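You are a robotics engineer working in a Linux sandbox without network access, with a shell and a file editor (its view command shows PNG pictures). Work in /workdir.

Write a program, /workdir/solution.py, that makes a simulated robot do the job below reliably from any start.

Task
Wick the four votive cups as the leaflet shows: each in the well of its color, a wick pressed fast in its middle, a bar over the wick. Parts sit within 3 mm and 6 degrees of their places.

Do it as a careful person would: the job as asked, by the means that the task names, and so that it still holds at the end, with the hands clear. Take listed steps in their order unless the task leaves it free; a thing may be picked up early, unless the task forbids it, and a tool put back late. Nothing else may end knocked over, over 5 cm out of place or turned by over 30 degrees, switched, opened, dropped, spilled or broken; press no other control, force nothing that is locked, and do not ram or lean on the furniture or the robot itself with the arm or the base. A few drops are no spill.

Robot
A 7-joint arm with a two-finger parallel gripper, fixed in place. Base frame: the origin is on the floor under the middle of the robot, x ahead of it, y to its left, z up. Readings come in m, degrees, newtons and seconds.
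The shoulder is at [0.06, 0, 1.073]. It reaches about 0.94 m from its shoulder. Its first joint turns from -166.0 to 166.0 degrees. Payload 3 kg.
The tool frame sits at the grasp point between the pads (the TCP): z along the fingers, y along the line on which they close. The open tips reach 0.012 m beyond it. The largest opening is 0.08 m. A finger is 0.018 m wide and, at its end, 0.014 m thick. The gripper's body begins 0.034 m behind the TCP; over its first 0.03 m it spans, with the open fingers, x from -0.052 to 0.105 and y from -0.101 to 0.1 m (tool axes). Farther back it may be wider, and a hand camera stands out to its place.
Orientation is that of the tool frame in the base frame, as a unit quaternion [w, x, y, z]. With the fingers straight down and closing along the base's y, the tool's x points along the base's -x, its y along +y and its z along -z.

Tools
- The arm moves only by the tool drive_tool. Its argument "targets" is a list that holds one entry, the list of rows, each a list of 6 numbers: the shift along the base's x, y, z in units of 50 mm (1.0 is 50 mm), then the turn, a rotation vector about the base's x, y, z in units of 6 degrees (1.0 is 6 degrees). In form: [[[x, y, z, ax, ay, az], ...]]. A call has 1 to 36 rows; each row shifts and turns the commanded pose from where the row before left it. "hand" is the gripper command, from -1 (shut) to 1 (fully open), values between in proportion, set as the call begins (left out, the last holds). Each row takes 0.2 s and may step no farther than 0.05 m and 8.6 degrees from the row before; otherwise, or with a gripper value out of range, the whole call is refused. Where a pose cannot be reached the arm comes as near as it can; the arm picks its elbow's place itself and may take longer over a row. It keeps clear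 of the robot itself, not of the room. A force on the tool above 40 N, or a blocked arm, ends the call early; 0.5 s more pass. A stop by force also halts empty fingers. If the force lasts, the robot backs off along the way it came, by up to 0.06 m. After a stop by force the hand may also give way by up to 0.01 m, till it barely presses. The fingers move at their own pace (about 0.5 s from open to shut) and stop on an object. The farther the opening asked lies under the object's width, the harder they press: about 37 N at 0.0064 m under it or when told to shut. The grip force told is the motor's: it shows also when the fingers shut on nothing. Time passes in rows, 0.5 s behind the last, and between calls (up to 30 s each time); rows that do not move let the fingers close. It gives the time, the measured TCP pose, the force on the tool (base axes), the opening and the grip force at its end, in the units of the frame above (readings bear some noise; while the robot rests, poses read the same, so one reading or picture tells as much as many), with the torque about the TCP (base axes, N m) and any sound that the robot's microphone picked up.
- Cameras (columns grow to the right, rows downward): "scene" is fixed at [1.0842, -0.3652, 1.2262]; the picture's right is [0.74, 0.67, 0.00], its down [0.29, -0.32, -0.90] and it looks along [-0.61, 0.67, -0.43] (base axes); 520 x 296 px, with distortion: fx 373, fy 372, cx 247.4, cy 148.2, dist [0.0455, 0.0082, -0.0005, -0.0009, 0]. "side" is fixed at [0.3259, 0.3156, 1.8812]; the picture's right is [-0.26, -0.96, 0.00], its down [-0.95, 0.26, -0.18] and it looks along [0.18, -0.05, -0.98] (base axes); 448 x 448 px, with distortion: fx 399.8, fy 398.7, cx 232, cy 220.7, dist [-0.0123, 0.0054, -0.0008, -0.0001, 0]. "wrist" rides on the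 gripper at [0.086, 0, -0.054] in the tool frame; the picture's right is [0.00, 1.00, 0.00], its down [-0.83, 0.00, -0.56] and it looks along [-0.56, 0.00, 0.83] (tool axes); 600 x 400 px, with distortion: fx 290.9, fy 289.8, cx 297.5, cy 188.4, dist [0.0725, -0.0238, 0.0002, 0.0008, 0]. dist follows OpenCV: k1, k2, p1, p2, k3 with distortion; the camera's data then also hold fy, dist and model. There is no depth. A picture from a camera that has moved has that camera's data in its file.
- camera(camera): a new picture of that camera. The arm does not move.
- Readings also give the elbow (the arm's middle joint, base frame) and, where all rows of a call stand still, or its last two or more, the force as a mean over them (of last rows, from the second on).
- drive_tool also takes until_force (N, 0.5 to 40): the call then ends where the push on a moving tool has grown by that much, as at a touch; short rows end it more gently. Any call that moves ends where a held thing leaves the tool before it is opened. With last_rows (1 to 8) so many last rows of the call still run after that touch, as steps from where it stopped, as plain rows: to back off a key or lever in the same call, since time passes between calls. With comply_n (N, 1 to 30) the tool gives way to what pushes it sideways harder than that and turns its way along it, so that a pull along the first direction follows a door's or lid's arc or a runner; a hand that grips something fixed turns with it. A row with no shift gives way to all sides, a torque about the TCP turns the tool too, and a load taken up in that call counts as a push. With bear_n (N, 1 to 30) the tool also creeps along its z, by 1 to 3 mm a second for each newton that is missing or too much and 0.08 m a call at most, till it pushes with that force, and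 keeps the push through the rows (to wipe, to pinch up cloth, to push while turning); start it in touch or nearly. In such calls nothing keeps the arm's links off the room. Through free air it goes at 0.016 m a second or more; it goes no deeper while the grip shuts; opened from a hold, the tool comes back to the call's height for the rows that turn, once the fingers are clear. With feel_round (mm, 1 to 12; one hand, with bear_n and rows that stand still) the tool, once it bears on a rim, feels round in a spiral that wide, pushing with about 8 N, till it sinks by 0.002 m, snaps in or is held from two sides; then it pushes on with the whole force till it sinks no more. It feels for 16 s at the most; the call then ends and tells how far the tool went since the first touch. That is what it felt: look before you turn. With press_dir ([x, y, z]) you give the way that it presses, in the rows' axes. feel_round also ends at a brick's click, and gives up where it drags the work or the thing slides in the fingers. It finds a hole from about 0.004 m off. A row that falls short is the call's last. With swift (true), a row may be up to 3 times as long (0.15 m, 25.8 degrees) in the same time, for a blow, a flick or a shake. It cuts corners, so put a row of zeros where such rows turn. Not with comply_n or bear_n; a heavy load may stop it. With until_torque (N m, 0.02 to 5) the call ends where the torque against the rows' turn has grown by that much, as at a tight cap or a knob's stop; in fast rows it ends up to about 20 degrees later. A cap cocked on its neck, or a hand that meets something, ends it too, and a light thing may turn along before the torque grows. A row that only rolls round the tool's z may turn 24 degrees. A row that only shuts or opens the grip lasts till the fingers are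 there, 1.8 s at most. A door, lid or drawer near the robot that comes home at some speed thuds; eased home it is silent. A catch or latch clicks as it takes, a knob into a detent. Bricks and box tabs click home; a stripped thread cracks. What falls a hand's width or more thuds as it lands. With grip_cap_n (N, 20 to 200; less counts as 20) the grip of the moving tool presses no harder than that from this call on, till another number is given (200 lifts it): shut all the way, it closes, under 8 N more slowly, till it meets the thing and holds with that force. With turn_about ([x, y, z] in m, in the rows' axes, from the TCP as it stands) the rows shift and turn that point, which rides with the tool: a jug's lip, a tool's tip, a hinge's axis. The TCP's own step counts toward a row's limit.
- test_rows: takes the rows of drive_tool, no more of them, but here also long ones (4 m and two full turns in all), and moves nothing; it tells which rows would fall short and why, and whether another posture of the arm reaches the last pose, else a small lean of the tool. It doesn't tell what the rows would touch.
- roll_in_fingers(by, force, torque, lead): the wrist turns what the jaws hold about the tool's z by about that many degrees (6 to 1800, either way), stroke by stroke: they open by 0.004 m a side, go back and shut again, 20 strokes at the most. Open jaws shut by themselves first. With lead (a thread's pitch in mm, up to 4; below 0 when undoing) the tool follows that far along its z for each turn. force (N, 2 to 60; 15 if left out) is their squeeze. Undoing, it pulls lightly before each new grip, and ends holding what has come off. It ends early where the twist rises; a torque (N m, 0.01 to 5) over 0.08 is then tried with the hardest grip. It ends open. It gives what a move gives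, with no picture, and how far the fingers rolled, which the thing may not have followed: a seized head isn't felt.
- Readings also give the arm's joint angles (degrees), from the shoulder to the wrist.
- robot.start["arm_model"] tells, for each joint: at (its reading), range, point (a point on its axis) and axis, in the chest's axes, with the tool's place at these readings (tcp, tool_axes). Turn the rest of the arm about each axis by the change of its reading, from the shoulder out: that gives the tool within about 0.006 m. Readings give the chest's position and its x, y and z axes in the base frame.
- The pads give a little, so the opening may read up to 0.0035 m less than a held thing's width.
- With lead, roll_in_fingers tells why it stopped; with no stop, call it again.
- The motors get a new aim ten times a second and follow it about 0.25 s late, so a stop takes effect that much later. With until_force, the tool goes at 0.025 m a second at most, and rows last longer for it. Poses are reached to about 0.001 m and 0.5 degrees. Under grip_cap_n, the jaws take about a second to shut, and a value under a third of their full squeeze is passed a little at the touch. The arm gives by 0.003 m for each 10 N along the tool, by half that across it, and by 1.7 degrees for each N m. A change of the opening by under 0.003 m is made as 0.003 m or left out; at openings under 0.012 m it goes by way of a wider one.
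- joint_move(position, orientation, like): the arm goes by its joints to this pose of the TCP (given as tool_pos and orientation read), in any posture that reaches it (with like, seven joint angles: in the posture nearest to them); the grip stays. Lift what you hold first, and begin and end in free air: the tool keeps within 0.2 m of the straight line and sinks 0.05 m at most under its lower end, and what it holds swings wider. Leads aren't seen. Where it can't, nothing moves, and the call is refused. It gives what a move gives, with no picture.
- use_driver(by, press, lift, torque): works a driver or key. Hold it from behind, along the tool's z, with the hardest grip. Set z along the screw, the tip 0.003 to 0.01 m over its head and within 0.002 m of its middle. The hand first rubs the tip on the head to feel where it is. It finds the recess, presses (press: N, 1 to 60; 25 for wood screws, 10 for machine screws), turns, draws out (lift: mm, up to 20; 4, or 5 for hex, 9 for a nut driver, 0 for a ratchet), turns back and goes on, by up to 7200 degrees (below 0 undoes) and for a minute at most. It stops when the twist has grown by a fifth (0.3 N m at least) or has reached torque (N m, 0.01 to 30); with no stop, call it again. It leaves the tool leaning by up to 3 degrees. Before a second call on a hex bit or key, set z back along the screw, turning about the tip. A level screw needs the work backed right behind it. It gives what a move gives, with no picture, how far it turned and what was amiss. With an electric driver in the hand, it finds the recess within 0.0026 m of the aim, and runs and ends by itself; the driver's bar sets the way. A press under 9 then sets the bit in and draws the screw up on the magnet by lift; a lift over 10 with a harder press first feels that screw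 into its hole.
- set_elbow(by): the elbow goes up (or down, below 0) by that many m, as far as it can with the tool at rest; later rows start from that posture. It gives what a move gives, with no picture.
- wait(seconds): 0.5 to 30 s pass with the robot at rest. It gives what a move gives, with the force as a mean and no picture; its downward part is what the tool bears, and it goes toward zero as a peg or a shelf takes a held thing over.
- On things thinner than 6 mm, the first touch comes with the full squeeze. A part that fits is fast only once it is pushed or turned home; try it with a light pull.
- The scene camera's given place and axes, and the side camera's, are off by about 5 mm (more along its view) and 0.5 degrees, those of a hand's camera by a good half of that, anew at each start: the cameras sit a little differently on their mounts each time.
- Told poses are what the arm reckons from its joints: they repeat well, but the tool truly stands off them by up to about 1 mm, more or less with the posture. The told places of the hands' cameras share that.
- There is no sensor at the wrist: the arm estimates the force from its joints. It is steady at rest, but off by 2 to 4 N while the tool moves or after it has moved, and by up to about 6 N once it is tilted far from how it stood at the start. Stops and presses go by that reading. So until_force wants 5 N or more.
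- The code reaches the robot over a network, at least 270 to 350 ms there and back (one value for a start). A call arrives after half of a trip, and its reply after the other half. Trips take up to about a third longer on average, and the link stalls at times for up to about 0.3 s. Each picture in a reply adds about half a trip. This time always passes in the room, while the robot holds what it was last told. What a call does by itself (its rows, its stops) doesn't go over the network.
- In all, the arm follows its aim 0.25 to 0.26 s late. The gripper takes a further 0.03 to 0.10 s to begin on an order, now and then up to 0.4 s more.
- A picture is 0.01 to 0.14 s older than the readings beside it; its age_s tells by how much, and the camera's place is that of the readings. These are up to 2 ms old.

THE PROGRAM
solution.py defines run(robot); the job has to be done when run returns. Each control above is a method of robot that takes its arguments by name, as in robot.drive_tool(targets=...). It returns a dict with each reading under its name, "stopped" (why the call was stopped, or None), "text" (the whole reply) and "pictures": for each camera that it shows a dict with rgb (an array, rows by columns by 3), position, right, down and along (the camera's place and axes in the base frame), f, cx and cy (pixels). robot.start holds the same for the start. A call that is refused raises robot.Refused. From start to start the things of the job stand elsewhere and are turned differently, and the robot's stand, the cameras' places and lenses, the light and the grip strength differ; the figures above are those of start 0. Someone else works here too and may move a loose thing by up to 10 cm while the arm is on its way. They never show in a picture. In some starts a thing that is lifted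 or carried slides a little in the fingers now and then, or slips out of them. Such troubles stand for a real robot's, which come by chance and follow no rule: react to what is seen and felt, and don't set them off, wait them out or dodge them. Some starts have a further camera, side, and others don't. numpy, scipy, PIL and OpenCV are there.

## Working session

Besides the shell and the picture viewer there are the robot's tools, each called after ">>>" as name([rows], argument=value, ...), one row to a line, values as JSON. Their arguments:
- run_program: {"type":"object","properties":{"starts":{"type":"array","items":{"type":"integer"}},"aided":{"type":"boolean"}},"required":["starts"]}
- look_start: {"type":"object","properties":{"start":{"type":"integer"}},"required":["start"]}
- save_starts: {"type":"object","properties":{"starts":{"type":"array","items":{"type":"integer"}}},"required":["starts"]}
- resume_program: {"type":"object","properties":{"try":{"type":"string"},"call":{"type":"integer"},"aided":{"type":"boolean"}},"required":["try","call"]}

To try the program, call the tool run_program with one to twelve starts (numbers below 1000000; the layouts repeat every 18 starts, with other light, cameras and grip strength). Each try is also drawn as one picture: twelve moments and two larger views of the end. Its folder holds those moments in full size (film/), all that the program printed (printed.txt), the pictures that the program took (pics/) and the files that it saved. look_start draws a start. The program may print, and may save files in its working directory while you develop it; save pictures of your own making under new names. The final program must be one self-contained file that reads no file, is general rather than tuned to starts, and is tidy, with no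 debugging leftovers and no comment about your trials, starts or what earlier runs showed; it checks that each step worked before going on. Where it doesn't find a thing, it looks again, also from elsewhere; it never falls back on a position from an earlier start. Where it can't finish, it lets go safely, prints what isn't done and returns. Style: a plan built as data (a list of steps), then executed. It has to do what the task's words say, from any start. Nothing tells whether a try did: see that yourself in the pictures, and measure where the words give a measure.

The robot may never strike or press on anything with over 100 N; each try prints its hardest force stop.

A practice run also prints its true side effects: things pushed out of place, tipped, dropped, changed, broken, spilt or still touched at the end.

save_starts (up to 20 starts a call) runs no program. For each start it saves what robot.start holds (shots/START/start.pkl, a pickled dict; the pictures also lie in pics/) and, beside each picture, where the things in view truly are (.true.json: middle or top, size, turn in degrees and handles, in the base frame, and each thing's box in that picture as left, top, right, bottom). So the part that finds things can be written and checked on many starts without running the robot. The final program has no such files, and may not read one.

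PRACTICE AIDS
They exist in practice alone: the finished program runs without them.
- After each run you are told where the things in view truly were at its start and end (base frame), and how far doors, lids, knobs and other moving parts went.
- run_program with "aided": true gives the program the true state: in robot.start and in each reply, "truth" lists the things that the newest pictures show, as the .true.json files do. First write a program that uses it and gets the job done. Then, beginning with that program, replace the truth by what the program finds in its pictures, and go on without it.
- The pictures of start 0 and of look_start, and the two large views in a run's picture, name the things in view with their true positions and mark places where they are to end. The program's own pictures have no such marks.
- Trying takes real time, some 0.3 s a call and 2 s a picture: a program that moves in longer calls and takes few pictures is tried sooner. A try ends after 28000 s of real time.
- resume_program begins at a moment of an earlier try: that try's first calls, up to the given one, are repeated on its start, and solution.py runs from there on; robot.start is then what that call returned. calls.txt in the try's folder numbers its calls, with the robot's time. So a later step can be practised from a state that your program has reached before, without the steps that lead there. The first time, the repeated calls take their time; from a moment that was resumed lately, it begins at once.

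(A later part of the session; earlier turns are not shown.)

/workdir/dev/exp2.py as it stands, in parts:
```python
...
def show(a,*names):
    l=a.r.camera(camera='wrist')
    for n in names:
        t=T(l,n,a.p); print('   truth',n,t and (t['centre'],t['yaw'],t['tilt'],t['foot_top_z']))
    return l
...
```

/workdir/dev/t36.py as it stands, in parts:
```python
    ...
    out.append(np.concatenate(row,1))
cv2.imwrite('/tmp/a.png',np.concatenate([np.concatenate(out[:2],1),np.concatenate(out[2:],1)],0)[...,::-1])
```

>>> run_program(starts=[224,225,226,227,228,229,230,231,232,233,234,235], aided=true)

```text
start 224: the program ran to its end; ended at 1152 s after 533 calls; force stops 0; side effects: vt wick3 is still touched; picture: runs/057_start224/film.png
truly, at the start (base frame, m): pouring plate middle [0.069, 0.605, 0.75], turned 32.0 degrees; white votive cup middle [-0.237, 0.749, 0.766], turned 44.0 degrees; votive wick middle [0.255, 0.78, 0.777], turned -15.0 degrees; centering bar middle [0.282, 0.592, 0.747], turned 106.0 degrees; green votive cup middle [-0.187, 0.563, 0.766], turned -122.0 degrees; votive wick middle [0.311, 0.759, 0.777], turned -25.0 degrees; centering bar middle [0.319, 0.481, 0.747], turned 119.0 degrees; blue votive cup middle [-0.305, 0.489, 0.766], turned 6.0 degrees; votive wick middle [0.388, 0.803, 0.777], turned -4.0 degrees; centering bar middle [0.366, 0.565, 0.747], turned -38.0 degrees; red votive cup middle [-0.272, 0.654, 0.766], turned 6.0 degrees; votive wick middle [0.365, 0.706, 0.777], turned -20.0 degrees; centering bar middle [0.463, 0.595, 0.747], turned -104.0 degrees
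truly, at the end (base frame, m): pouring plate middle [0.069, 0.605, 0.75], turned 32.0 degrees; white votive cup middle [-0.004, 0.466, 0.776], turned 68.0 degrees; votive wick middle [-0.04, 0.548, 0.798], turned 63.0 degrees; centering bar middle [0.282, 0.592, 0.747], turned 106.0 degrees; green votive cup middle [-0.048, 0.547, 0.778], turned 119.0 degrees; votive wick middle [0.099, 0.638, 0.795], turned 2.0 degrees; centering bar middle [0.319, 0.481, 0.747], turned 119.0 degrees; blue votive cup middle [0.099, 0.638, 0.778], turned 8.0 degrees; votive wick middle [0.352, 0.659, 0.78], turned 40.0 degrees; centering bar middle [0.366, 0.565, 0.747], turned -38.0 degrees; red votive cup middle [0.172, 0.683, 0.778], turned 8.0 degrees; votive wick middle [-0.048, 0.546, 0.797], turned -15.0 degrees; centering bar middle [0.463, 0.595, 0.747], turned -104.0 degrees; leaflet middle [0.105, 0.929, 0.873], turned -2.0 degrees
truly, parts that move: blue mailer right inner wall turns from 90 (shut) to 0 (open) degrees: 0 at the start, 0 to 0 on the way, 0 at the end
white cup: the cup slipped out of the fingers
white cup: the cup does not sit right in the fingers
green cup: there is no cup that the hand can get at
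green cup: there is no cup that the hand can get at
green cup: there is no cup that the hand can get at
green cup: there is no cup that the hand can get at
green cup: there is no cup that the hand can get at
green cup: there is no cup that the hand can get at
wick in the white cup: the wick slipped out of the fingers
TIME CAP

start 225: the program ran to its end; ended at 1153 s after 477 calls; force stops 0; side effects: vt wick2 is still touched; picture: runs/057_start225/film.png
truly, at the start (base frame, m): pouring plate middle [0.341, 0.551, 0.75], turned -161.0 degrees; white votive cup middle [0.154, 0.75, 0.766], turned -28.0 degrees; votive wick middle [0.504, 0.486, 0.777], turned -151.0 degrees; centering bar middle [0.376, 0.355, 0.747], turned 65.0 degrees; green votive cup middle [0.094, 0.622, 0.766], turned 23.0 degrees; votive wick middle [0.515, 0.337, 0.777], turned -25.0 degrees; centering bar middle [0.435, 0.27, 0.747], turned 16.0 degrees; blue votive cup middle [0.034, 0.758, 0.766], turned 179.0 degrees; votive wick middle [0.572, 0.466, 0.777], turned -63.0 degrees; centering bar middle [0.635, 0.51, 0.747], turned -13.0 degrees; red votive cup middle [0.289, 0.768, 0.766], turned -89.0 degrees; votive wick middle [0.545, 0.304, 0.777], turned 144.0 degrees; centering bar middle [0.5, 0.245, 0.747], turned -162.0 degrees
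truly, at the end (base frame, m): pouring plate middle [0.341, 0.551, 0.75], turned -161.0 degrees; white votive cup middle [0.466, 0.583, 0.778], turned -9.0 degrees; votive wick middle [0.387, 0.477, 0.755], turned 142.0 degrees; centering bar middle [0.376, 0.355, 0.747], turned 65.0 degrees; green votive cup middle [0.385, 0.555, 0.778], turned 37.0 degrees; votive wick middle [0.385, 0.556, 0.86], turned 49.0 degrees; centering bar middle [0.435, 0.27, 0.747], turned 16.0 degrees; blue votive cup middle [0.305, 0.526, 0.778], turned -162.0 degrees; votive wick middle [0.466, 0.583, 0.795], turned -10.0 degrees; centering bar middle [0.635, 0.51, 0.747], turned -13.0 degrees; red votive cup middle [0.224, 0.498, 0.778], turned 46.0 degrees; votive wick middle [0.54, 0.42, 0.777], turned 175.0 degrees; centering bar middle [0.5, 0.245, 0.747], turned -162.0 degrees; leaflet middle [0.519, 0.831, 0.873], turned -41.0 degrees
truly, parts that move: blue mailer right inner wall turns from 90 (shut) to 0 (open) degrees: 0 at the start, 0 to 0 on the way, 0 at the end
red cup: the cup slipped out of the fingers
wick in the green cup: the wick slipped out of the fingers
wick in the green cup: no wick could be picked up
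wick in the green cup: no wick could be picked up
wick in the green cup: the wick does not sit right in the fingers
TIME CAP

start 226: the program ran to its end; ended at 1150 s after 432 calls; force stops 0; side effects: none; picture: runs/057_start226/film.png
truly, at the start (base frame, m): pouring plate middle [0.378, 0.42, 0.75], turned -124.0 degrees; white votive cup middle [0.3, 0.601, 0.766], turned -44.0 degrees; votive wick middle [0.499, 0.205, 0.777], turned 46.0 degrees; centering bar middle [0.595, 0.359, 0.747], turned 33.0 degrees; green votive cup middle [0.2, 0.558, 0.766], turned -153.0 degrees; votive wick middle [0.579, 0.263, 0.777], turned -54.0 degrees; centering bar middle [0.65, 0.314, 0.747], turned 119.0 degrees; blue votive cup middle [0.199, 0.716, 0.766], turned 154.0 degrees; votive wick middle [0.709, 0.206, 0.777], turned -15.0 degrees; centering bar middle [0.603, 0.178, 0.747], turned -58.0 degrees; red votive cup middle [0.442, 0.266, 0.766], turned -133.0 degrees; votive wick middle [0.769, 0.123, 0.777], turned -105.0 degrees; centering bar middle [0.564, 0.029, 0.747], turned -166.0 degrees
truly, at the end (base frame, m): pouring plate middle [0.378, 0.42, 0.75], turned -124.0 degrees; white votive cup middle [0.475, 0.495, 0.786], turned -153.0 degrees; votive wick middle [0.499, 0.205, 0.777], turned 46.0 degrees; centering bar middle [0.595, 0.359, 0.747], turned 33.0 degrees; green votive cup middle [0.2, 0.558, 0.766], turned -153.0 degrees; votive wick middle [0.579, 0.263, 0.777], turned -54.0 degrees; centering bar middle [0.65, 0.314, 0.747], turned 119.0 degrees; blue votive cup middle [0.199, 0.716, 0.766], turned 154.0 degrees; votive wick middle [0.709, 0.206, 0.777], turned -15.0 degrees; centering bar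 middle [0.603, 0.178, 0.747], turned -58.0 degrees; red votive cup middle [0.442, 0.266, 0.766], turned -133.0 degrees; votive wick middle [0.769, 0.123, 0.777], turned -105.0 degrees; centering bar middle [0.564, 0.029, 0.747], turned -166.0 degrees; leaflet middle [0.609, 0.673, 0.873], turned -42.0 degrees
truly, parts that move: blue mailer right inner wall turns from 90 (shut) to 0 (open) degrees: 0 at the start, 0 to 0 on the way, 0 at the end; blue mailer right lid wing turns from 90 (shut) to 0 (open) degrees: 0 at the start, 0 to 0 on the way, 0 at the end; blue mailer right front ear turns from 90 (shut) to 0 (open) degrees: -0 at the start, -0 to -0 on the way, -0 at the end
white cup: the cup slipped out of the fingers
white cup: there is no cup that the hand can get at
TIME CAP

start 227: the program ran to its end; ended at 556 s after 290 calls; force stops 0; side effects: none; picture: runs/057_start227/film.png
truly, at the start (base frame, m): pouring plate middle [0.128, 0.572, 0.75], turned -6.0 degrees; white votive cup middle [-0.07, 0.416, 0.766], turned -59.0 degrees; votive wick middle [0.335, 0.539, 0.777], turned 8.0 degrees; centering bar middle [0.312, 0.434, 0.747], turned -142.0 degrees; green votive cup middle [-0.122, 0.599, 0.766], turned -139.0 degrees; votive wick middle [0.413, 0.54, 0.777], turned -149.0 degrees; centering bar middle [0.369, 0.45, 0.747], turned 90.0 degrees; blue votive cup middle [-0.252, 0.621, 0.766], turned 95.0 degrees; votive wick middle [0.385, 0.703, 0.777], turned 5.0 degrees; centering bar middle [0.475, 0.659, 0.747], turned -62.0 degrees; red votive cup middle [0.131, 0.432, 0.766], turned -148.0 degrees; votive wick middle [0.394, 0.629, 0.777], turned 15.0 degrees; centering bar middle [0.476, 0.377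, 0.747], turned 91.0 degrees
truly, at the end (base frame, m): pouring plate middle [0.128, 0.572, 0.75], turned -6.0 degrees; white votive cup middle [0.001, 0.598, 0.778], turned -80.0 degrees; votive wick middle [0.335, 0.539, 0.777], turned 8.0 degrees; centering bar middle [0.087, 0.589, 0.806], turned -96.0 degrees; green votive cup middle [0.087, 0.589, 0.778], turned -85.0 degrees; votive wick middle [0.087, 0.59, 0.795], turned -95.0 degrees; centering bar middle [0.369, 0.45, 0.747], turned 90.0 degrees; blue votive cup middle [0.173, 0.579, 0.778], turned 60.0 degrees; votive wick middle [0.172, 0.579, 0.797], turned 25.0 degrees; centering bar middle [0.456, 0.728, 0.747], turned -60.0 degrees; red votive cup middle [0.258, 0.571, 0.778], turned -56.0 degrees; votive wick middle [0.001, 0.597, 0.796], turned 24.0 degrees; centering bar middle [0.002, 0.598, 0.806], turned 84.0 degrees; leaflet middle [0.125, 0.81, 0.873], turned 8.0 degrees
truly, parts that move: blue mailer right inner wall turns from 90 (shut) to 0 (open) degrees: 0 at the start, 0 to 0 on the way, 0 at the end
red cup: the cup slipped out of the fingers
wick in the blue cup: the wick slipped out of the fingers
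wick in the blue cup: there is no wick that the hand can get at
wick in the blue cup: there is no wick that the hand can get at
wick in the blue cup: there is no wick that the hand can get at
wick in the blue cup: there is no wick that the hand can get at
wick in the blue cup: there is no wick that the hand can get at
wick in the red cup: there is no wick that the hand can get at
wick in the red cup: there is no wick that the hand can get at
wick in the red cup: there is no wick that the hand can get at
wick in the red cup: there is no wick that the hand can get at
wick in the red cup: there is no wick that the hand can get at
wick in the red cup: there is no wick that the hand can get at
Not done: wick in the blue cup, wick in the red cup, bar on the blue cup, bar on the red cup

start 228: the program ran to its end; ended at 808 s after 453 calls; force stops 0; side effects: none; picture: runs/057_start228/film.png
truly, at the start (base frame, m): pouring plate middle [0.016, 0.619, 0.75], turned -79.0 degrees; white votive cup middle [-0.274, 0.671, 0.766], turned 143.0 degrees; votive wick middle [0.155, 0.679, 0.777], turned 160.0 degrees; centering bar middle [0.272, 0.582, 0.747], turned -15.0 degrees; green votive cup middle [-0.153, 0.483, 0.766], turned 32.0 degrees; votive wick middle [0.261, 0.635, 0.777], turned 6.0 degrees; centering bar middle [0.25, 0.496, 0.747], turned 56.0 degrees; blue votive cup middle [-0.309, 0.47, 0.766], turned -48.0 degrees; votive wick middle [0.317, 0.661, 0.777], turned 14.0 degrees; centering bar middle [0.345, 0.546, 0.747], turned 102.0 degrees; red votive cup middle [-0.169, 0.577, 0.766], turned -145.0 degrees; votive wick middle [0.362, 0.657, 0.777], turned -164.0 degrees; centering bar middle [0.437, 0.592, 0.747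], turned 46.0 degrees
truly, at the end (base frame, m): pouring plate middle [0.016, 0.619, 0.75], turned -79.0 degrees; white votive cup middle [0.004, 0.748, 0.778], turned 34.0 degrees; votive wick middle [0.052, 0.495, 0.796], turned 11.0 degrees; centering bar middle [0.036, 0.578, 0.806], turned 11.0 degrees; green votive cup middle [0.02, 0.663, 0.778], turned -63.0 degrees; votive wick middle [0.004, 0.748, 0.796], turned -49.0 degrees; centering bar middle [0.004, 0.748, 0.806], turned 11.0 degrees; blue votive cup middle [0.037, 0.579, 0.778], turned -173.0 degrees; votive wick middle [0.036, 0.579, 0.796], turned -49.0 degrees; centering bar middle [0.02, 0.664, 0.806], turned 11.0 degrees; red votive cup middle [0.053, 0.494, 0.778], turned 121.0 degrees; votive wick middle [0.02, 0.664, 0.795], turned -169.0 degrees; centering bar middle [0.08, 0.707, 0.747], turned -57.0 degrees
truly, parts that move: blue mailer right inner wall turns from 90 (shut) to 0 (open) degrees: 0 at the start, 0 to 0 on the way, 0 at the end
green cup: the cup slipped out of the fingers
green cup: the cup has turned up in its place at the green well
wick in the white cup: the wick slipped out of the fingers
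bar on the white cup: the bar slipped out of the fingers
bar on the red cup: there is no bar that the hand can get at
bar on the red cup: there is no bar that the hand can get at
bar on the red cup: there is no bar that the hand can get at
bar on the red cup: there is no bar that the hand can get at
bar on the red cup: there is no bar that the hand can get at
bar on the red cup: there is no bar that the hand can get at
Not done: bar on the red cup

start 229: the program ran to its end; ended at 929 s after 483 calls; force stops 0; side effects: none; picture: runs/057_start229/film.png
truly, at the start (base frame, m): pouring plate middle [0.431, 0.484, 0.75], turned 46.0 degrees; white votive cup middle [0.168, 0.582, 0.766], turned -126.0 degrees; votive wick middle [0.69, 0.404, 0.777], turned 168.0 degrees; centering bar middle [0.506, 0.363, 0.747], turned 65.0 degrees; green votive cup middle [0.248, 0.5, 0.766], turned -122.0 degrees; votive wick middle [0.739, 0.222, 0.777], turned -13.0 degrees; centering bar middle [0.743, 0.372, 0.747], turned -162.0 degrees; blue votive cup middle [0.381, 0.763, 0.766], turned 67.0 degrees; votive wick middle [0.631, 0.27, 0.777], turned -73.0 degrees; centering bar middle [0.625, 0.121, 0.747], turned 78.0 degrees; red votive cup middle [0.286, 0.645, 0.766], turned -47.0 degrees; votive wick middle [0.722, 0.114, 0.777], turned -175.0 degrees; centering bar middle [0.773, 0.152, 0.747], turned 175.0 degrees
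truly, at the end (base frame, m): pouring plate middle [0.431, 0.484, 0.75], turned 46.0 degrees; white votive cup middle [0.333, 0.401, 0.778], turned -64.0 degrees; votive wick middle [0.323, 0.4, 0.797], turned -104.0 degrees; centering bar middle [0.506, 0.363, 0.747], turned 65.0 degrees; green votive cup middle [0.392, 0.461, 0.778], turned -40.0 degrees; votive wick middle [0.452, 0.524, 0.796], turned 136.0 degrees; centering bar middle [0.722, 0.395, 0.747], turned 175.0 degrees; blue votive cup middle [0.452, 0.523, 0.778], turned -140.0 degrees; votive wick middle [0.329, 0.399, 0.796], turned 32.0 degrees; centering bar middle [0.392, 0.461, 0.806], turned 136.0 degrees; red votive cup middle [0.512, 0.585, 0.778], turned 13.0 degrees; votive wick middle [0.393, 0.461, 0.796], turned -42.0 degrees; centering bar middle [0.452, 0.523, 0.806], turned -44.0 degrees
truly, parts that move: blue mailer right inner wall turns from 90 (shut) to 0 (open) degrees: 0 at the start, 0 to 0 on the way, 0 at the end
blue cup: the cup slipped out of the fingers
blue cup: the cup has turned up in its place at the blue well
wick in the white cup: the wick slipped out of the fingers
wick in the white cup: the wick slipped out of the fingers
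wick in the red cup: there is no wick that the hand can get at
wick in the red cup: there is no wick that the hand can get at
wick in the red cup: there is no wick that the hand can get at
wick in the red cup: there is no wick that the hand can get at
wick in the red cup: there is no wick that the hand can get at
wick in the red cup: there is no wick that the hand can get at
bar on the white cup: the bar slipped out of the fingers
bar on the white cup: the bar slipped out of the fingers
bar on the white cup: the bar slipped out of the fingers
bar on the white cup: no wick stands upright in the white cup
bar on the white cup: there is no wick that the hand can get at
bar on the white cup: there is no wick that the hand can get at
Not done: wick in the red cup, bar on the white cup, bar on the red cup

start 230: the program ran to its end; ended at 881 s after 469 calls; force stops 0; side effects: none; picture: runs/057_start230/film.png
truly, at the start (base frame, m): pouring plate middle [0.314, 0.509, 0.75], turned -94.0 degrees; white votive cup middle [0.055, 0.381, 0.766], turned -141.0 degrees; votive wick middle [0.479, 0.561, 0.777], turned -14.0 degrees; centering bar middle [0.466, 0.478, 0.747], turned -43.0 degrees; green votive cup middle [0.126, 0.502, 0.766], turned -54.0 degrees; votive wick middle [0.518, 0.601, 0.777], turned -11.0 degrees; centering bar middle [0.593, 0.514, 0.747], turned 83.0 degrees; blue votive cup middle [-0.115, 0.622, 0.766], turned 120.0 degrees; votive wick middle [0.607, 0.696, 0.777], turned -14.0 degrees; centering bar middle [0.548, 0.409, 0.747], turned 85.0 degrees; red votive cup middle [-0.06, 0.371, 0.766], turned -66.0 degrees; votive wick middle [0.718, 0.456, 0.777], turned 4.0 degrees; centering bar middle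 [0.639, 0.372, 0.747], turned 51.0 degrees
truly, at the end (base frame, m): pouring plate middle [0.314, 0.509, 0.75], turned -94.0 degrees; white votive cup middle [0.335, 0.636, 0.778], turned 125.0 degrees; votive wick middle [0.335, 0.637, 0.796], turned -65.0 degrees; centering bar middle [0.323, 0.465, 0.806], turned 175.0 degrees; green votive cup middle [0.329, 0.552, 0.778], turned -159.0 degrees; votive wick middle [0.328, 0.551, 0.795], turned -65.0 degrees; centering bar middle [0.329, 0.551, 0.806], turned -4.0 degrees; blue votive cup middle [0.323, 0.465, 0.778], turned 10.0 degrees; votive wick middle [0.315, 0.38, 0.795], turned -125.0 degrees; centering bar middle [0.297, 0.5, 0.768], turned 27.0 degrees; red votive cup middle [0.316, 0.38, 0.778], turned -176.0 degrees; votive wick middle [0.323, 0.466, 0.795], turned -68.0 degrees; centering bar middle [0.336, 0.637, 0.806], turned -5.0 degrees
truly, parts that move: blue mailer right inner wall turns from 90 (shut) to 0 (open) degrees: 0 at the start, 0 to 0 on the way, 0 at the end
green cup: the cup slipped out of the fingers
green cup: the cup has turned up in its place at the green well
wick in the blue cup: the wick slipped out of the fingers
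wick in the blue cup: the wick has turned up in its place at the blue well
wick in the red cup: the arm does not get where it should
wick in the red cup: the wick slipped out of the fingers
bar on the blue cup: the bar slipped out of the fingers
bar on the red cup: there is no bar that the hand can get at
bar on the red cup: there is no bar that the hand can get at
bar on the red cup: there is no bar that the hand can get at
bar on the red cup: there is no bar that the hand can get at
bar on the red cup: there is no bar that the hand can get at
bar on the red cup: there is no bar that the hand can get at
Not done: bar on the red cup

start 231: the program ran to its end; ended at 609 s after 313 calls; force stops 0; side effects: none; picture: runs/057_start231/film.png
truly, at the start (base frame, m): pouring plate middle [0.232, 0.592, 0.75], turned -4.0 degrees; white votive cup middle [0.231, 0.451, 0.766], turned -153.0 degrees; votive wick middle [0.452, 0.592, 0.777], turned -13.0 degrees; centering bar middle [0.318, 0.74, 0.747], turned 49.0 degrees; green votive cup middle [-0.201, 0.566, 0.766], turned 82.0 degrees; votive wick middle [0.498, 0.616, 0.777], turned 16.0 degrees; centering bar middle [0.518, 0.55, 0.747], turned 121.0 degrees; blue votive cup middle [-0.077, 0.729, 0.766], turned 24.0 degrees; votive wick middle [0.608, 0.652, 0.777], turned -11.0 degrees; centering bar middle [0.539, 0.435, 0.747], turned 88.0 degrees; red votive cup middle [0.117, 0.429, 0.766], turned 116.0 degrees; votive wick middle [0.653, 0.628, 0.777], turned -140.0 degrees; centering bar middle [0.645, 0.472, 0.747], turned 131.0 degrees
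truly, at the end (base frame, m): pouring plate middle [0.232, 0.592, 0.75], turned -4.0 degrees; white votive cup middle [0.103, 0.614, 0.778], turned -136.0 degrees; votive wick middle [0.191, 0.607, 0.796], turned 25.0 degrees; centering bar middle [0.318, 0.74, 0.747], turned 49.0 degrees; green votive cup middle [0.19, 0.608, 0.778], turned 48.0 degrees; votive wick middle [0.103, 0.614, 0.795], turned 25.0 degrees; centering bar middle [0.19, 0.607, 0.806], turned 86.0 degrees; blue votive cup middle [0.275, 0.601, 0.778], turned 5.0 degrees; votive wick middle [0.286, 0.594, 0.792], turned 41.0 degrees; centering bar middle [0.103, 0.614, 0.806], turned 86.0 degrees; red votive cup middle [0.361, 0.595, 0.778], turned 112.0 degrees; votive wick middle [0.281, 0.598, 0.798], turned 29.0 degrees; centering bar middle [0.645, 0.472, 0.747], turned 131.0 degrees
truly, parts that move: blue mailer right inner wall turns from 90 (shut) to 0 (open) degrees: 0 at the start, 0 to 0 on the way, 0 at the end
white cup: the cup slipped out of the fingers
white cup: the cup has turned up in its place at the white well
wick in the blue cup: the wick slipped out of the fingers
wick in the blue cup: no wick stands upright in the blue cup
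wick in the blue cup: there is no wick that the hand can get at
wick in the blue cup: there is no wick that the hand can get at
wick in the blue cup: there is no wick that the hand can get at
wick in the blue cup: there is no wick that the hand can get at
wick in the red cup: there is no wick that the hand can get at
wick in the red cup: there is no wick that the hand can get at
wick in the red cup: there is no wick that the hand can get at
wick in the red cup: there is no wick that the hand can get at
wick in the red cup: there is no wick that the hand can get at
wick in the red cup: there is no wick that the hand can get at
Not done: wick in the blue cup, wick in the red cup, bar on the blue cup, bar on the red cup

start 232: the program ran to its end; ended at 795 s after 427 calls; force stops 0; side effects: none; picture: runs/057_start232/film.png
truly, at the start (base frame, m): pouring plate middle [0.029, 0.636, 0.75], turned -20.0 degrees; white votive cup middle [-0.184, 0.426, 0.766], turned -134.0 degrees; votive wick middle [0.292, 0.631, 0.777], turned -153.0 degrees; centering bar middle [0.317, 0.711, 0.747], turned 36.0 degrees; green votive cup middle [0.182, 0.433, 0.766], turned -7.0 degrees; votive wick middle [0.336, 0.575, 0.777], turned 3.0 degrees; centering bar middle [0.318, 0.517, 0.747], turned 19.0 degrees; blue votive cup middle [-0.071, 0.46, 0.766], turned 106.0 degrees; votive wick middle [0.438, 0.499, 0.777], turned -75.0 degrees; centering bar middle [0.34, 0.431, 0.747], turned 116.0 degrees; red votive cup middle [-0.336, 0.619, 0.766], turned -125.0 degrees; votive wick middle [0.436, 0.629, 0.777], turned 145.0 degrees; centering bar middle [0.42, 0.429, 0.747], turned 89.0 degrees
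truly, at the end (base frame, m): pouring plate middle [0.029, 0.636, 0.75], turned -20.0 degrees; white votive cup middle [-0.088, 0.691, 0.778], turned 175.0 degrees; votive wick middle [0.073, 0.633, 0.796], turned -170.0 degrees; centering bar middle [-0.089, 0.691, 0.806], turned 70.0 degrees; green votive cup middle [-0.008, 0.662, 0.778], turned -11.0 degrees; votive wick middle [-0.008, 0.662, 0.795], turned 10.0 degrees; centering bar middle [0.083, 0.482, 0.748], turned 113.0 degrees; blue votive cup middle [0.073, 0.633, 0.778], turned 39.0 degrees; votive wick middle [-0.089, 0.691, 0.795], turned -50.0 degrees; centering bar middle [-0.008, 0.662, 0.806], turned 70.0 degrees; red votive cup middle [0.154, 0.604, 0.778], turned -175.0 degrees; votive wick middle [0.154, 0.604, 0.796], turned -110.0 degrees; centering bar middle [0.073, 0.633, 0.806], turned 70.0 degrees
truly, parts that move: blue mailer right inner wall turns from 90 (shut) to 0 (open) degrees: 0 at the start, 0 to 0 on the way, 0 at the end
blue cup: the cup slipped out of the fingers
wick in the green cup: the wick slipped out of the fingers
bar on the red cup: the bar slipped out of the fingers
bar on the red cup: there is no bar that the hand can get at
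bar on the red cup: there is no bar that the hand can get at
bar on the red cup: there is no bar that the hand can get at
bar on the red cup: there is no bar that the hand can get at
bar on the red cup: there is no bar that the hand can get at
Not done: bar on the red cup

start 233: the program ran to its end; ended at 1151 s after 507 calls; force stops 0; side effects: vt bar3 is still touched; picture: runs/057_start233/film.png
truly, at the start (base frame, m): pouring plate middle [0.188, 0.715, 0.75], turned -5.0 degrees; white votive cup middle [0.026, 0.554, 0.766], turned -26.0 degrees; votive wick middle [0.344, 0.601, 0.777], turned 6.0 degrees; centering bar middle [0.325, 0.501, 0.747], turned -173.0 degrees; green votive cup middle [0.166, 0.536, 0.766], turned -82.0 degrees; votive wick middle [0.398, 0.744, 0.777], turned -20.0 degrees; centering bar middle [0.466, 0.584, 0.747], turned 122.0 degrees; blue votive cup middle [-0.067, 0.758, 0.766], turned -103.0 degrees; votive wick middle [0.444, 0.764, 0.777], turned 19.0 degrees; centering bar middle [0.472, 0.478, 0.747], turned 100.0 degrees; red votive cup middle [-0.2, 0.47, 0.766], turned -63.0 degrees; votive wick middle [0.489, 0.736, 0.777], turned -83.0 degrees; centering bar middle [0.532, 0.548, 0.747], turned 88.0 degrees
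truly, at the end (base frame, m): pouring plate middle [0.188, 0.715, 0.75], turned -5.0 degrees; white votive cup middle [0.06, 0.738, 0.778], turned -30.0 degrees; votive wick middle [0.059, 0.738, 0.795], turned 25.0 degrees; centering bar middle [0.059, 0.738, 0.806], turned -94.0 degrees; green votive cup middle [0.149, 0.828, 0.768], turned 0.0 degrees; votive wick middle [0.231, 0.724, 0.795], turned 26.0 degrees; centering bar middle [0.466, 0.584, 0.747], turned 122.0 degrees; blue votive cup middle [0.231, 0.724, 0.778], turned -33.0 degrees; votive wick middle [0.444, 0.764, 0.777], turned 19.0 degrees; centering bar middle [0.47, 0.478, 0.747], turned 100.0 degrees; red votive cup middle [0.317, 0.717, 0.778], turned -98.0 degrees; votive wick middle [0.317, 0.717, 0.795], turned -34.0 degrees; centering bar middle [0.532, 0.548, 0.747], turned 88.0 degrees
truly, parts that move: blue mailer right inner wall turns from 90 (shut) to 0 (open) degrees: 0 at the start, 0 to 0 on the way, 0 at the end
green cup: the cup slipped out of the fingers
green cup: there is no cup that the hand can get at
green cup: there is no cup that the hand can get at
green cup: there is no cup that the hand can get at
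green cup: there is no cup that the hand can get at
green cup: there is no cup that the hand can get at
TIME CAP

start 234: the program ran to its end; ended at 1154 s after 575 calls; force stops 0; side effects: none; picture: runs/057_start234/film.png
truly, at the start (base frame, m): pouring plate middle [0.602, 0.407, 0.75], turned 94.0 degrees; white votive cup middle [0.293, 0.68, 0.766], turned 23.0 degrees; votive wick middle [0.762, 0.277, 0.777], turned -44.0 degrees; centering bar middle [0.657, 0.154, 0.747], turned 17.0 degrees; green votive cup middle [0.422, 0.274, 0.766], turned -146.0 degrees; votive wick middle [0.798, 0.257, 0.777], turned -55.0 degrees; centering bar middle [0.862, 0.343, 0.747], turned 164.0 degrees; blue votive cup middle [0.44, 0.625, 0.766], turned -111.0 degrees; votive wick middle [0.838, 0.134, 0.777], turned -11.0 degrees; centering bar middle [0.725, 0.007, 0.747], turned 51.0 degrees; red votive cup middle [0.284, 0.474, 0.766], turned -29.0 degrees; votive wick middle [0.801, 0.091, 0.777], turned -57.0 degrees; centering bar middle [0.689, 0.107, 0.747], turned 54.0 degrees
truly, at the end (base frame, m): pouring plate middle [0.602, 0.407, 0.75], turned 94.0 degrees; white votive cup middle [0.599, 0.278, 0.778], turned -51.0 degrees; votive wick middle [0.586, 0.448, 0.796], turned -57.0 degrees; centering bar middle [0.593, 0.364, 0.806], turned 4.0 degrees; green votive cup middle [0.593, 0.363, 0.778], turned -167.0 degrees; votive wick middle [0.593, 0.364, 0.795], turned -49.0 degrees; centering bar middle [0.862, 0.343, 0.747], turned 164.0 degrees; blue votive cup middle [0.587, 0.449, 0.778], turned 120.0 degrees; votive wick middle [0.603, 0.268, 0.791], turned 1.0 degrees; centering bar middle [0.417,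 0.322, 0.748], turned -8.0 degrees; red votive cup middle [0.581, 0.534, 0.778], turned -85.0 degrees; votive wick middle [0.598, 0.277, 0.796], turned -56.0 degrees; centering bar middle [0.599, 0.277, 0.806], turned 3.0 degrees; leaflet middle [0.827, 0.612, 0.873], turned -44.0 degrees
truly, parts that move: blue mailer right inner wall turns from 90 (shut) to 0 (open) degrees: 0 at the start, 0 to 0 on the way, 0 at the end; blue mailer right lid wing turns from 90 (shut) to 0 (open) degrees: 0 at the start, 0 to 0 on the way, 0 at the end
blue cup: the cup slipped out of the fingers
wick in the white cup: the wick does not sit right in the fingers
wick in the white cup: the wick slipped out of the fingers
wick in the red cup: there is no wick that the hand can get at
wick in the red cup: there is no wick that the hand can get at
wick in the red cup: there is no wick that the hand can get at
wick in the red cup: there is no wick that the hand can get at
wick in the red cup: there is no wick that the hand can get at
wick in the red cup: there is no wick that the hand can get at
bar on the white cup: the bar does not sit in its place
bar on the green cup: the bar slipped out of the fingers
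TIME CAP

start 235: the program ran to its end; ended at 1155 s after 568 calls; force stops 0; side effects: vt bar3 is still touched; picture: runs/057_start235/film.png
truly, at the start (base frame, m): pouring plate middle [0.224, 0.479, 0.75], turned -130.0 degrees; white votive cup middle [0.128, 0.672, 0.766], turned -86.0 degrees; votive wick middle [0.578, 0.399, 0.777], turned -22.0 degrees; centering bar middle [0.453, 0.48, 0.747], turned -45.0 degrees; green votive cup middle [0.154, 0.803, 0.766], turned -5.0 degrees; votive wick middle [0.625, 0.368, 0.777], turned -28.0 degrees; centering bar middle [0.722, 0.366, 0.747], turned 42.0 degrees; blue votive cup middle [-0.039, 0.611, 0.766], turned -92.0 degrees; votive wick middle [0.593, 0.172, 0.777], turned -70.0 degrees; centering bar middle [0.425, 0.089, 0.747], turned 67.0 degrees; red votive cup middle [0.072, 0.534, 0.766], turned -33.0 degrees; votive wick middle [0.518, 0.182, 0.777], turned -34.0 degrees; centering bar middle [0.446, 0.201, 0.747], turned 10.0 degrees
truly, at the end (base frame, m): pouring plate middle [0.224, 0.479, 0.75], turned -130.0 degrees; white votive cup middle [0.315, 0.572, 0.778], turned -18.0 degrees; votive wick middle [0.206, 0.439, 0.795], turned 80.0 degrees; centering bar middle [0.321, 0.577, 0.812], turned -40.0 degrees; green votive cup middle [0.26, 0.505, 0.778], turned 62.0 degrees; votive wick middle [0.26, 0.506, 0.795], turned 80.0 degrees; centering bar middle [0.26, 0.506, 0.806], turned 141.0 degrees; blue votive cup middle [0.206, 0.439, 0.778], turned 96.0 degrees; votive wick middle [0.317, 0.566, 0.799], turned 142.0 degrees; centering bar middle [0.461, 0.204, 0.766], turned 50.0 degrees; red votive cup middle [0.15, 0.372, 0.778], turned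 48.0 degrees; votive wick middle [0.314, 0.573, 0.796], turned 83.0 degrees; centering bar middle [0.399, 0.61, 0.747], turned 153.0 degrees
truly, parts that move: blue mailer right inner wall turns from 90 (shut) to 0 (open) degrees: 0 at the start, 0 to 0 on the way, 0 at the end
white cup: the cup slipped out of the fingers
white cup: the cup has turned up in its place at the white well
blue cup: the cup slipped out of the fingers
wick in the white cup: the wick slipped out of the fingers
wick in the white cup: the wick slipped out of the fingers
wick in the red cup: there is no wick that the hand can get at
wick in the red cup: there is no wick that the hand can get at
wick in the red cup: there is no wick that the hand can get at
wick in the red cup: there is no wick that the hand can get at
wick in the red cup: there is no wick that the hand can get at
wick in the red cup: there is no wick that the hand can get at
bar on the white cup: the bar slipped out of the fingers
bar on the white cup: the bar slipped out of the fingers
bar on the white cup: the bar does not sit in its place
bar on the white cup: the bar slipped out of the fingers
TIME CAP
```

```bash
cd /workdir; for d in runs/057_*; do echo "== $d"; grep -h "DROP" $d/out.txt | cut -c1-120; done
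```

```text
== runs/057_start224
 222.2 #94   DROP cup white d 45 (array([ -5., -44.,  26.]), 0)
 960.5 #436   DROP wick white d 15 (array([-0., -1., 37.]), 12)
== runs/057_start225
 222.5 #114   DROP cup red d 47 (array([ -2., -47.,  26.]), 0)
 371.9 #193   DROP wick green d 35 (array([-87.,   1.,  35.]), 0)
== runs/057_start226
  72.1 #36   DROP cup white d 30 (array([14., 27., 26.]), 0)
== runs/057_start227
 187.0 #99   DROP cup red d 18 (array([-6., 18., 26.]), 0)
 358.4 #192   DROP wick blue d 9 (array([-0., -0., 37.]), 12)
== runs/057_start228
 110.8 #55   DROP cup green d 9 (array([ 1.,  1., 18.]), 0)
 249.0 #127   DROP wick white d 37 (array([ 14., -85.,  -5.]), 112)
 555.8 #295   DROP bar white d 20 (array([ 55.,  69., -13.]), 180)
== runs/057_start229
 209.9 #106   DROP cup blue d 6 (array([-1., -0., 18.]), 0)
 346.0 #175   DROP wick white d 10 (array([ 3., 15., 33.]), 38)
 555.2 #283   DROP bar white d 5 (array([ 2., -3., 49.]), 6)
== runs/057_start230
 140.5 #73   DROP cup green d 15 (array([-1.,  0., 18.]), 0)
 379.2 #202   DROP wick blue d 1 (array([-1.,  1., 35.]), 0)
 740.4 #396   DROP bar blue d 38 (array([-86.,   1.,  46.]), 0)
== runs/057_start231
  75.8 #36   DROP cup white d 15 (array([-1.,  1., 18.]), 0)
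 343.2 #186   DROP wick blue d 22 (array([-5., 13., 33.]), 41)
== runs/057_start232
 146.9 #76   DROP cup blue d 48 (array([-10., -47.,  26.]), 0)
 340.6 #174   DROP wick green d 36 (array([-86.,   0.,  35.]), 0)
 765.9 #416   DROP bar red d 25 (array([-86.,   1.,  46.]), 0)
== runs/057_start233
 111.2 #57   DROP cup green d 48 (array([-3., 98.,  8.]), 90)
== runs/057_start234
 145.9 #76   DROP cup blue d 32 (array([ 9., 31., 26.]), 0)
 530.4 #246   DROP wick white d 14 (array([ 12., -11.,  33.]), 39)
 983.1 #491   DROP bar green d 38 (array([-86.,  -1.,  46.]), 0)
== runs/057_start235
 128.4 #58   DROP cup white d 14 (array([-0., -1., 18.]), 0)
 415.5 #199   DROP wick white d 23 (array([ -3., -14.,  33.]), 41)
 699.5 #345   DROP bar white d 20 (array([-84.,  39., -13.]), 0)
```

```bash
cd /workdir && cat > dev/tr2.sh <<'EOF'
#!/bin/sh
# trace after the n-th DROP: sh dev/tr2.sh RUN n lines
awk -v n=$2 '/DROP/{k++} k>=n' runs/$1/out.txt | grep "DROP\|recognise\|examine\|PRINT\|> approach\|< approach\|pick_up\|free_spot\|STOP\|> search\|> line_up" | sed 's/  */ /g' | cut -c1-215 | head -$3
EOF
sh dev/tr2.sh 057_start226 1 14; echo; sh dev/tr2.sh 057_start224 1 16; echo; sh dev/tr2.sh 057_start233 1 14
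```

```text
 72.1 #36 DROP cup white d 30 (array([14., 27., 26.]), 0)
 72.1 #36 PRINT white cup: the cup slipped out of the fingers
 76.0 #38 > search ((cup,white)) [0.4761 0.4951 0.865 ]
 78.9 #40 examine <cup white [ 0.4604 0.5218 0.804 -0. ] l0 p0 s1.00 m0>
 86.9 #46 recognise <cup [ 0.4732 0.5003 0.7969 31.0948] l36 p0 s0.46 m0> mid [0.4652 0.5135 0.7759] truth ([0.475, 0.495, 0.786], 0) cpu 5.4
 86.9 #46 examine <cup white [ 0.492 0.5128 0.7678 12. ] l90 p0 s0.61 m0>
 101.2 #52 recognise <cup [ 0.477 0.511 0.7829 344.4661] l69 p0 s0.36 m0> mid [0.4835 0.5344 0.7735] truth ([0.475, 0.495, 0.786], 0) cpu 12.0
 101.2 #52 examine <cup white [ 0.4652 0.5719 0.7678 96. ] l90 p0 s0.63 m0>
 121.4 #58 recognise <cup [ 0.4553 0.5487 0.7797 56.2264] l90 p0 s0.40 m0> mid [0.4337 0.5632 0.7797] truth ([0.475, 0.495, 0.786], 0) cpu 12.3
 121.4 #58 examine <cup white [ 0.4494 0.4715 0.7678 174. ] l90 p0 s0.55 m0>
 144.1 #64 recognise <cup [ 0.4648 0.4833 0.7858 153.3462] l71 p0 s0.31 m0> mid [0.4538 0.4614 0.7772] truth ([0.475, 0.495, 0.786], 0) cpu 12.4
 161.0 #66 examine <cup white [ 0.4303 0.5132 0.7678 90. ] l90 p0 s0.72 m0>
 170.6 #72 recognise <cup [ 0.4035 0.5483 0.7855 234.6977] l70 p0 s0.35 m0> mid [0.4235 0.5342 0.7768] truth ([0.475, 0.495, 0.786], 0) cpu 12.3
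 170.6 #72 examine <cup white [0.5701 0.5092 0.7678 6. ] l90 p0 s0.60 m0>

 222.2 #94 DROP cup white d 45 (array([ -5., -44., 26.]), 0)
 222.2 #94 PRINT white cup: the cup slipped out of the fingers
 226.3 #96 > search ((cup,white)) [-0.0276 0.5064 0.8646]
 228.8 #98 examine <cup white [-0.047 0.5468 0.804 0. ] l0 p0 s1.00 m0>
 237.2 #104 recognise <cup [-0.044 0.5337 0.7939 12.8722] l20 p0 s0.39 m0> mid [-0.046 0.5425 0.7695] truth ([-0.028, 0.507, 0.786], 0) cpu 11.0
 237.2 #104 examine <cup white [ -0.201 0.5499 0.7678 144. ] l90 p0 s0.78 m0>
 257.3 #110 recognise <cup [ -0.1873 0.5626 0.792 119.8062] l0 p0 s0.78 m0> mid [-0.1873 0.5626 0.766 ] truth ([-0.187, 0.563, 0.766], 0) cpu 4.9
 257.3 #110 > approach <cup white [ -0.1873 0.5626 0.792 119.8062] l0 p0 s0.90 m0> <g 0+0 t0+0 h(0, 0, -0.012) w0.056>
 275.5 #117 < approach -> True
 279.1 #119 = pick_up <cup white [ -0.1868 0.563 0.792 180. ] l0 p0 s0.90 m0> <g 0+0 t0+0 h(0, 0, -0.012) w0.056> -> True
 287.5 #123 > line_up 0.0002
 290.4 #125 = free_spot -> ([ -0.184 0.5481 0.78 180.3294 0. ],<cup white [ -0.184 0.5481 0.792 180.3294] l0 p0 s0.90 m0>)
 296.5 #127 STOP stopped in row 8: the force on the tool changed by as much as was asked; the commanded pose now lies on the row's line, as far along as the tool got [] [-0.1834, 0.5483, 0.7859] [-0.3, -1.6, 0.2] 0.
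 300.6 #129 PRINT white cup: the cup does not sit right in the fingers
 302.3 #130 > approach <cup white [ -0.184 0.5481 0.792 180.3294] l0 p0 s0.90 m0> <g 300+0 t0+0 h(0, 0, -0.012) w0.056>
 305.7 #132 < approach -> False

 111.2 #57 DROP cup green d 48 (array([-3., 98., 8.]), 90)
 111.2 #57 PRINT green cup: the cup slipped out of the fingers
 115.2 #59 > search ((cup,green)) [0.1479 0.7779 0.8643]
 116.9 #61 examine <cup green [0.1441 0.73 0.804 0. ] l0 p0 s1.00 m0>
 127.8 #67 recognise <cup [ 0.1309 0.7272 0.7947 284.1123] l20 p0 s0.37 m0> mid [0.1394 0.7294 0.7702] truth ([0.06, 0.738, 0.778], 0) cpu 5.9
 139.4 #69 examine <cup green [ 0.173 0.7952 0.7678 78. ] l90 p0 s0.56 m0>
 149.0 #75 recognise <cup [ 0.1349 0.7876 0.7944 331.1004] l48 p0 s0.41 m0> mid [0.1443 0.8046 0.7771] truth ([0.149, 0.828, 0.768], 90) cpu 6.1
 158.9 #77 examine <cup green [ 0.1774 0.7861 0.7678 36. ] l90 p0 s0.56 m0>
 169.0 #83 recognise <cup [ 0.1582 0.8343 0.8049 169.9524] l71 p0 s0.31 m0> mid [0.1539 0.8102 0.7963] truth ([0.149, 0.828, 0.768], 90) cpu 6.2
 252.1 #113 PRINT green cup: there is no cup that the hand can get at
 252.1 #113 > search ((cup,green)) [0.1479 0.7779 0.8643]
 259.6 #115 examine <cup green [0.1441 0.73 0.804 0. ] l0 p0 s1.00 m0>
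 270.7 #121 recognise <cup [ 0.1323 0.7232 0.7941 299.9133] l20 p0 s0.42 m0> mid [0.1401 0.7277 0.7697] truth ([0.06, 0.738, 0.778], 0) cpu 6.5
 283.0 #123 examine <cup green [ 0.1717 0.7957 0.7678 78. ] l90 p0 s0.56 m0>
```

```bash
cd /workdir && for s in 227 229 231 234 235 225; do echo "== $s"; sh dev/tr2.sh 057_start$s 2 13; done
```

```text
== 227
 358.4 #192 DROP wick blue d 9 (array([-0., -0., 37.]), 12)
 358.4 #192 PRINT wick in the blue cup: the wick slipped out of the fingers
 362.1 #194 > search ((wick,None)) [0.1715 0.5876 0.8902]
 364.3 #196 examine <wick [0.1724 0.5793 0.758 0. ] l0 p0 s1.00 m0>
 372.6 #202 recognise <wick [ 0.1702 0.5388 0.7504 176.6846] l87 p0 s0.64 m0> mid [0.1724 0.5762 0.752 ] truth ([0.172, 0.579, 0.797], 12) cpu 1.1
 372.6 #202 examine <wick [ 0.0301 0.5488 0.7498 264. ] l97 p0 s0.51 m0>
 383.4 #208 recognise <wick [ -0.0481 0.5613 0.7697 443.6315] l97 p0 s0.64 m0> mid [-0.0111 0.5572 0.7651] truth ([0.001, 0.597, 0.795], 0) cpu 2.2
 383.4 #208 PRINT wick in the blue cup: there is no wick that the hand can get at
 392.9 #209 PRINT wick in the blue cup: there is no wick that the hand can get at
 392.9 #209 PRINT wick in the blue cup: there is no wick that the hand can get at
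 392.9 #209 PRINT wick in the blue cup: there is no wick that the hand can get at
 392.9 #209 PRINT wick in the blue cup: there is no wick that the hand can get at
 392.9 #209 PRINT wick in the red cup: there is no wick that the hand can get at
== 229
 346.0 #175 DROP wick white d 10 (array([ 3., 15., 33.]), 38)
 346.0 #175 PRINT wick in the white cup: the wick slipped out of the fingers
 349.6 #177 > search ((wick,None)) [0.3394 0.3935 0.8895]
 357.7 #181 examine <wick [0.3326 0.4007 0.758 0. ] l0 p0 s1.00 m0>
 366.6 #187 recognise <wick [0.3442 0.3973 0.74 0.1009] l0 p0 s0.54 m0> mid [0.3442 0.3973 0.7775] truth ([0.324, 0.413, 0.793], 38) cpu 1.2
 366.6 #187 examine <wick [ 0.3307 0.3337 0.7498 138. ] l97 p0 s0.38 m0>
 376.9 #193 recognise <wick [ 0.3301 0.3378 0.7564 135.8009] l85 p0 s0.73 m0> mid [0.3561 0.3646 0.7598] truth ([0.324, 0.413, 0.793], 38) cpu 2.2
 376.9 #193 > approach <wick [0.689 0.4037 0.74 0. ] l0 p0 s0.85 m0> <g 30+0 t0+0 h(0, 0, 0.067) w0.0024>
 393.8 #200 < approach -> True
 397.5 #202 = pick_up <wick [0.6893 0.4043 0.74 0. ] l0 p0 s0.90 m0> <g 30+0 t0+0 h(0, 0, 0.067) w0.0024> -> True
 404.9 #205 > line_up 0.0005
 412.0 #210 STOP stopped in row 6: the force on the tool changed by as much as was asked; the commanded pose now lies on the row's line, as far along as the tool got [] [0.332, 0.3991, 0.8321] [-0.3, 0.5, 1.4] 0.002
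 422.5 #218 > approach <wick [0.7211 0.1155 0.74 0. ] l0 p0 s0.93 m0> <g 30+0 t0+0 h(0, 0, 0.067) w0.0024>
== 231
 343.2 #186 DROP wick blue d 22 (array([-5., 13., 33.]), 41)
 343.2 #186 PRINT wick in the blue cup: the wick slipped out of the fingers
 346.8 #188 > search ((wick,None)) [0.2735 0.5782 0.8905]
 349.0 #190 examine <wick [0.2752 0.5996 0.758 0. ] l0 p0 s1.00 m0>
 359.0 #196 recognise <wick [ 0.2708 0.5608 0.7701 175.9106] l100 p0 s0.68 m0> mid [0.2734 0.5975 0.7633] truth ([0.271, 0.613, 0.793], 41) cpu 1.7
 359.0 #196 > approach <wick [0.6512 0.6271 0.74 0. ] l0 p0 s0.85 m0> <g 45+0 t30+0 h(0, 0, 0.067) w0.0024>
 375.0 #203 < approach -> True
 378.6 #205 = pick_up <wick [0.6522 0.6288 0.74 0. ] l0 p0 s0.85 m0> <g 45+0 t30+0 h(0, 0, 0.067) w0.0024> -> True
 378.6 #205 = free_spot -> ([ 0.232 0.4481 0.807 127.2822 30. ],<wick [ 0.232 0.4481 0.74 82.2822] l0 p0 s0.90 m0>)
 394.9 #210 > approach <wick [ 0.232 0.4481 0.74 82.2822] l0 p0 s0.90 m0> <g 345+0 t0+0 h(0, 0, 0.067) w0.0024>
 414.7 #219 < approach -> True
 418.3 #221 = pick_up <wick [0.2299 0.4491 0.74 0. ] l0 p0 s0.90 m0> <g 345+0 t0+0 h(0, 0, 0.067) w0.0024> -> True
 425.6 #224 > line_up 0.0005
== 234
 530.4 #246 DROP wick white d 14 (array([ 12., -11., 33.]), 39)
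 530.4 #246 PRINT wick in the white cup: the wick slipped out of the fingers
 534.3 #248 > search ((wick,None)) [0.5848 0.2718 0.8897]
 536.8 #250 examine <wick [0.5975 0.2771 0.758 0. ] l0 p0 s1.00 m0>
 545.5 #256 recognise <wick [ 0.595 0.2319 0.7692 183.211 ] l103 p0 s0.61 m0> mid [0.5929 0.2684 0.7605] truth ([0.608, 0.29, 0.793], 39) cpu 0.8
 545.5 #256 > approach <wick [0.7995 0.0917 0.74 0. ] l0 p0 s0.93 m0> <g 0+0 t0+0 h(0, 0, 0.067) w0.0024>
 560.6 #263 < approach -> True
 564.4 #265 = pick_up <wick [0.7992 0.091 0.74 0. ] l0 p0 s0.94 m0> <g 0+0 t0+0 h(0, 0, 0.067) w0.0024> -> True
 571.1 #268 > line_up 0.0005
 589.3 #281 > approach <wick [0.7968 0.2569 0.74 0. ] l0 p0 s0.90 m0> <g 0+0 t0+0 h(0, 0, 0.067) w0.0024>
 602.9 #288 < approach -> True
 606.7 #290 = pick_up <wick [0.7967 0.2575 0.74 0. ] l0 p0 s0.93 m0> <g 0+0 t0+0 h(0, 0, 0.067) w0.0024> -> True
 613.3 #293 > line_up 0.0005
== 235
 415.5 #199 DROP wick white d 23 (array([ -3., -14., 33.]), 41)
 415.5 #199 PRINT wick in the white cup: the wick slipped out of the fingers
 419.3 #201 > search ((wick,None)) [0.3332 0.5539 0.8897]
 423.2 #203 examine <wick [ 0.3151 0.5701 0.758 -0. ] l0 p0 s1.00 m0>
 433.1 #209 recognise <wick [ 0.3209 0.5434 0.7498 184.4391] l97 p0 s0.53 m0> mid [0.318 0.5805 0.7453] truth ([0.306, 0.581, 0.793], 41) cpu 1.1
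 433.1 #209 examine <wick [ 0.248 0.5641 0.7498 138. ] l97 p0 s0.37 m0>
 445.5 #215 recognise <wick [ 0.3121 0.632 0.7698 320.1658] l97 p0 s0.66 m0> mid [0.2882 0.6034 0.7652] truth ([0.306, 0.581, 0.793], 41) cpu 2.1
 445.5 #215 > approach <wick [0.5922 0.1703 0.74 0. ] l0 p0 s0.95 m0> <g 15+0 t0+0 h(0, 0, 0.067) w0.0024>
 464.1 #222 < approach -> True
 467.7 #224 = pick_up <wick [0.5924 0.1709 0.74 0. ] l0 p0 s0.95 m0> <g 15+0 t0+0 h(0, 0, 0.067) w0.0024> -> True
 471.0 #225 STOP stopped in row 13: the held thing left the tool; the commanded pose is now the measured one ['stopped in row 13: the held thing left the tool; the commanded pose is now the measured one'] [0.5114, 0
 471.0 #225 PRINT wick in the white cup: the wick slipped out of the fingers
 474.6 #227 > search ((wick,None)) [0.5114 0.3714 0.8473]
== 225
 371.9 #193 DROP wick green d 35 (array([-87., 1., 35.]), 0)
 371.9 #193 PRINT wick in the green cup: the wick slipped out of the fingers
 375.7 #195 > search ((wick,None)) [0.3854 0.5194 0.8904]
 378.9 #197 examine <wick [ 0.3842 0.5549 0.758 -0. ] l0 p0 s1.00 m0>
 388.9 #203 recognise <wick [ 0.3821 0.5129 0.7695 181.7724] l71 p0 s0.62 m0> mid [0.381 0.5484 0.7815] truth ([0.387, 0.477, 0.755], 112) cpu 1.0
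 388.9 #203 > approach <wick [ 0.3821 0.5129 0.7695 181.7724] l71 p0 s0.90 m0> <g 270-40 t0+0 h(0, 0, 0.045) w0.0024>
 395.2 #205 < approach -> False
 395.2 #205 examine <wick [ 0.3821 0.5129 0.7695 181.7724] l71 p0 s0.90 m1?>
 404.0 #211 recognise <wick [ 0.3823 0.5128 0.7692 182.6312] l72 p0 s0.70 m0> mid [0.3807 0.5483 0.7811] truth ([0.387, 0.477, 0.755], 112) cpu 1.1
 404.0 #211 > approach <wick [ 0.3823 0.5128 0.7692 182.6312] l72 p0 s0.90 m0> <g 270-40 t0+0 h(0, 0, 0.045) w0.0024>
 416.5 #217 STOP stopped in row 3: the force on the tool changed by as much as was asked; the commanded pose now lies on the row's line, as far along as the tool got [] [0.3835, 0.5552, 0.8162] [0.0, 0.4, 1.0] 0.026
 418.5 #218 < approach -> False
 418.5 #218 examine <wick [ 0.3852 0.5126 0.7692 182.0318] l72 p0 s0.90 m0?>
```

```bash
cd /workdir && cat > dev/show.py <<'EOF'
import sys,cv2,numpy as np,glob
# python3 dev/show.py cols scale run:n run:n ...
cols,sc=int(sys.argv[1]),float(sys.argv[2]); im=[]
for a in sys.argv[3:]:
    r,n=a.split(':'); f=glob.glob(f'runs/{r.split("/")[0]}_start{r.split("/")[1]}/pics/{int(n):03d}_wrist.png')[0]; i=cv2.resize(cv2.imread(f),None,fx=sc,fy=sc,interpolation=cv2.INTER_AREA if sc<1 else cv2.INTER_CUBIC)
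    cv2.putText(i,a,(4,14),0,0.45,(0,0,255),1); im.append(i)
im+=[im[0]*0]*(-len(im)%cols)
cv2.imwrite('/tmp/a.png',np.vstack([np.hstack(im[i:i+cols]) for i in range(0,len(im),cols)]))
EOF
python3 dev/show.py 3 1 057/227:192 057/227:198 057/227:202 057/229:175 057/229:183 057/229:187 057/225:193 057/225:199 057/225:203
```

```text
Traceback (most recent call last):
  File "/workdir/dev/show.py", line 5, in <module>
    r,n=a.split(':'); f=glob.glob(f'runs/{r.split("/")[0]}_start{r.split("/")[1]}/pics/{int(n):03d}_wrist.png')[0]; i=cv2.resize(cv2.imread(f),None,fx=sc,fy=sc,interpolation=cv2.INTER_AREA if sc<1 else cv2.INTER_CUBIC)
                        ~~~~~~~~~~~~~~~~~~~~~~~~~~~~~~~~~~~~~~~~~~~~~~~~~~~~~~~~~~~~~~~~~~~~~~~~~~~~~~~~~~~~~~~^^^
IndexError: list index out of range
```

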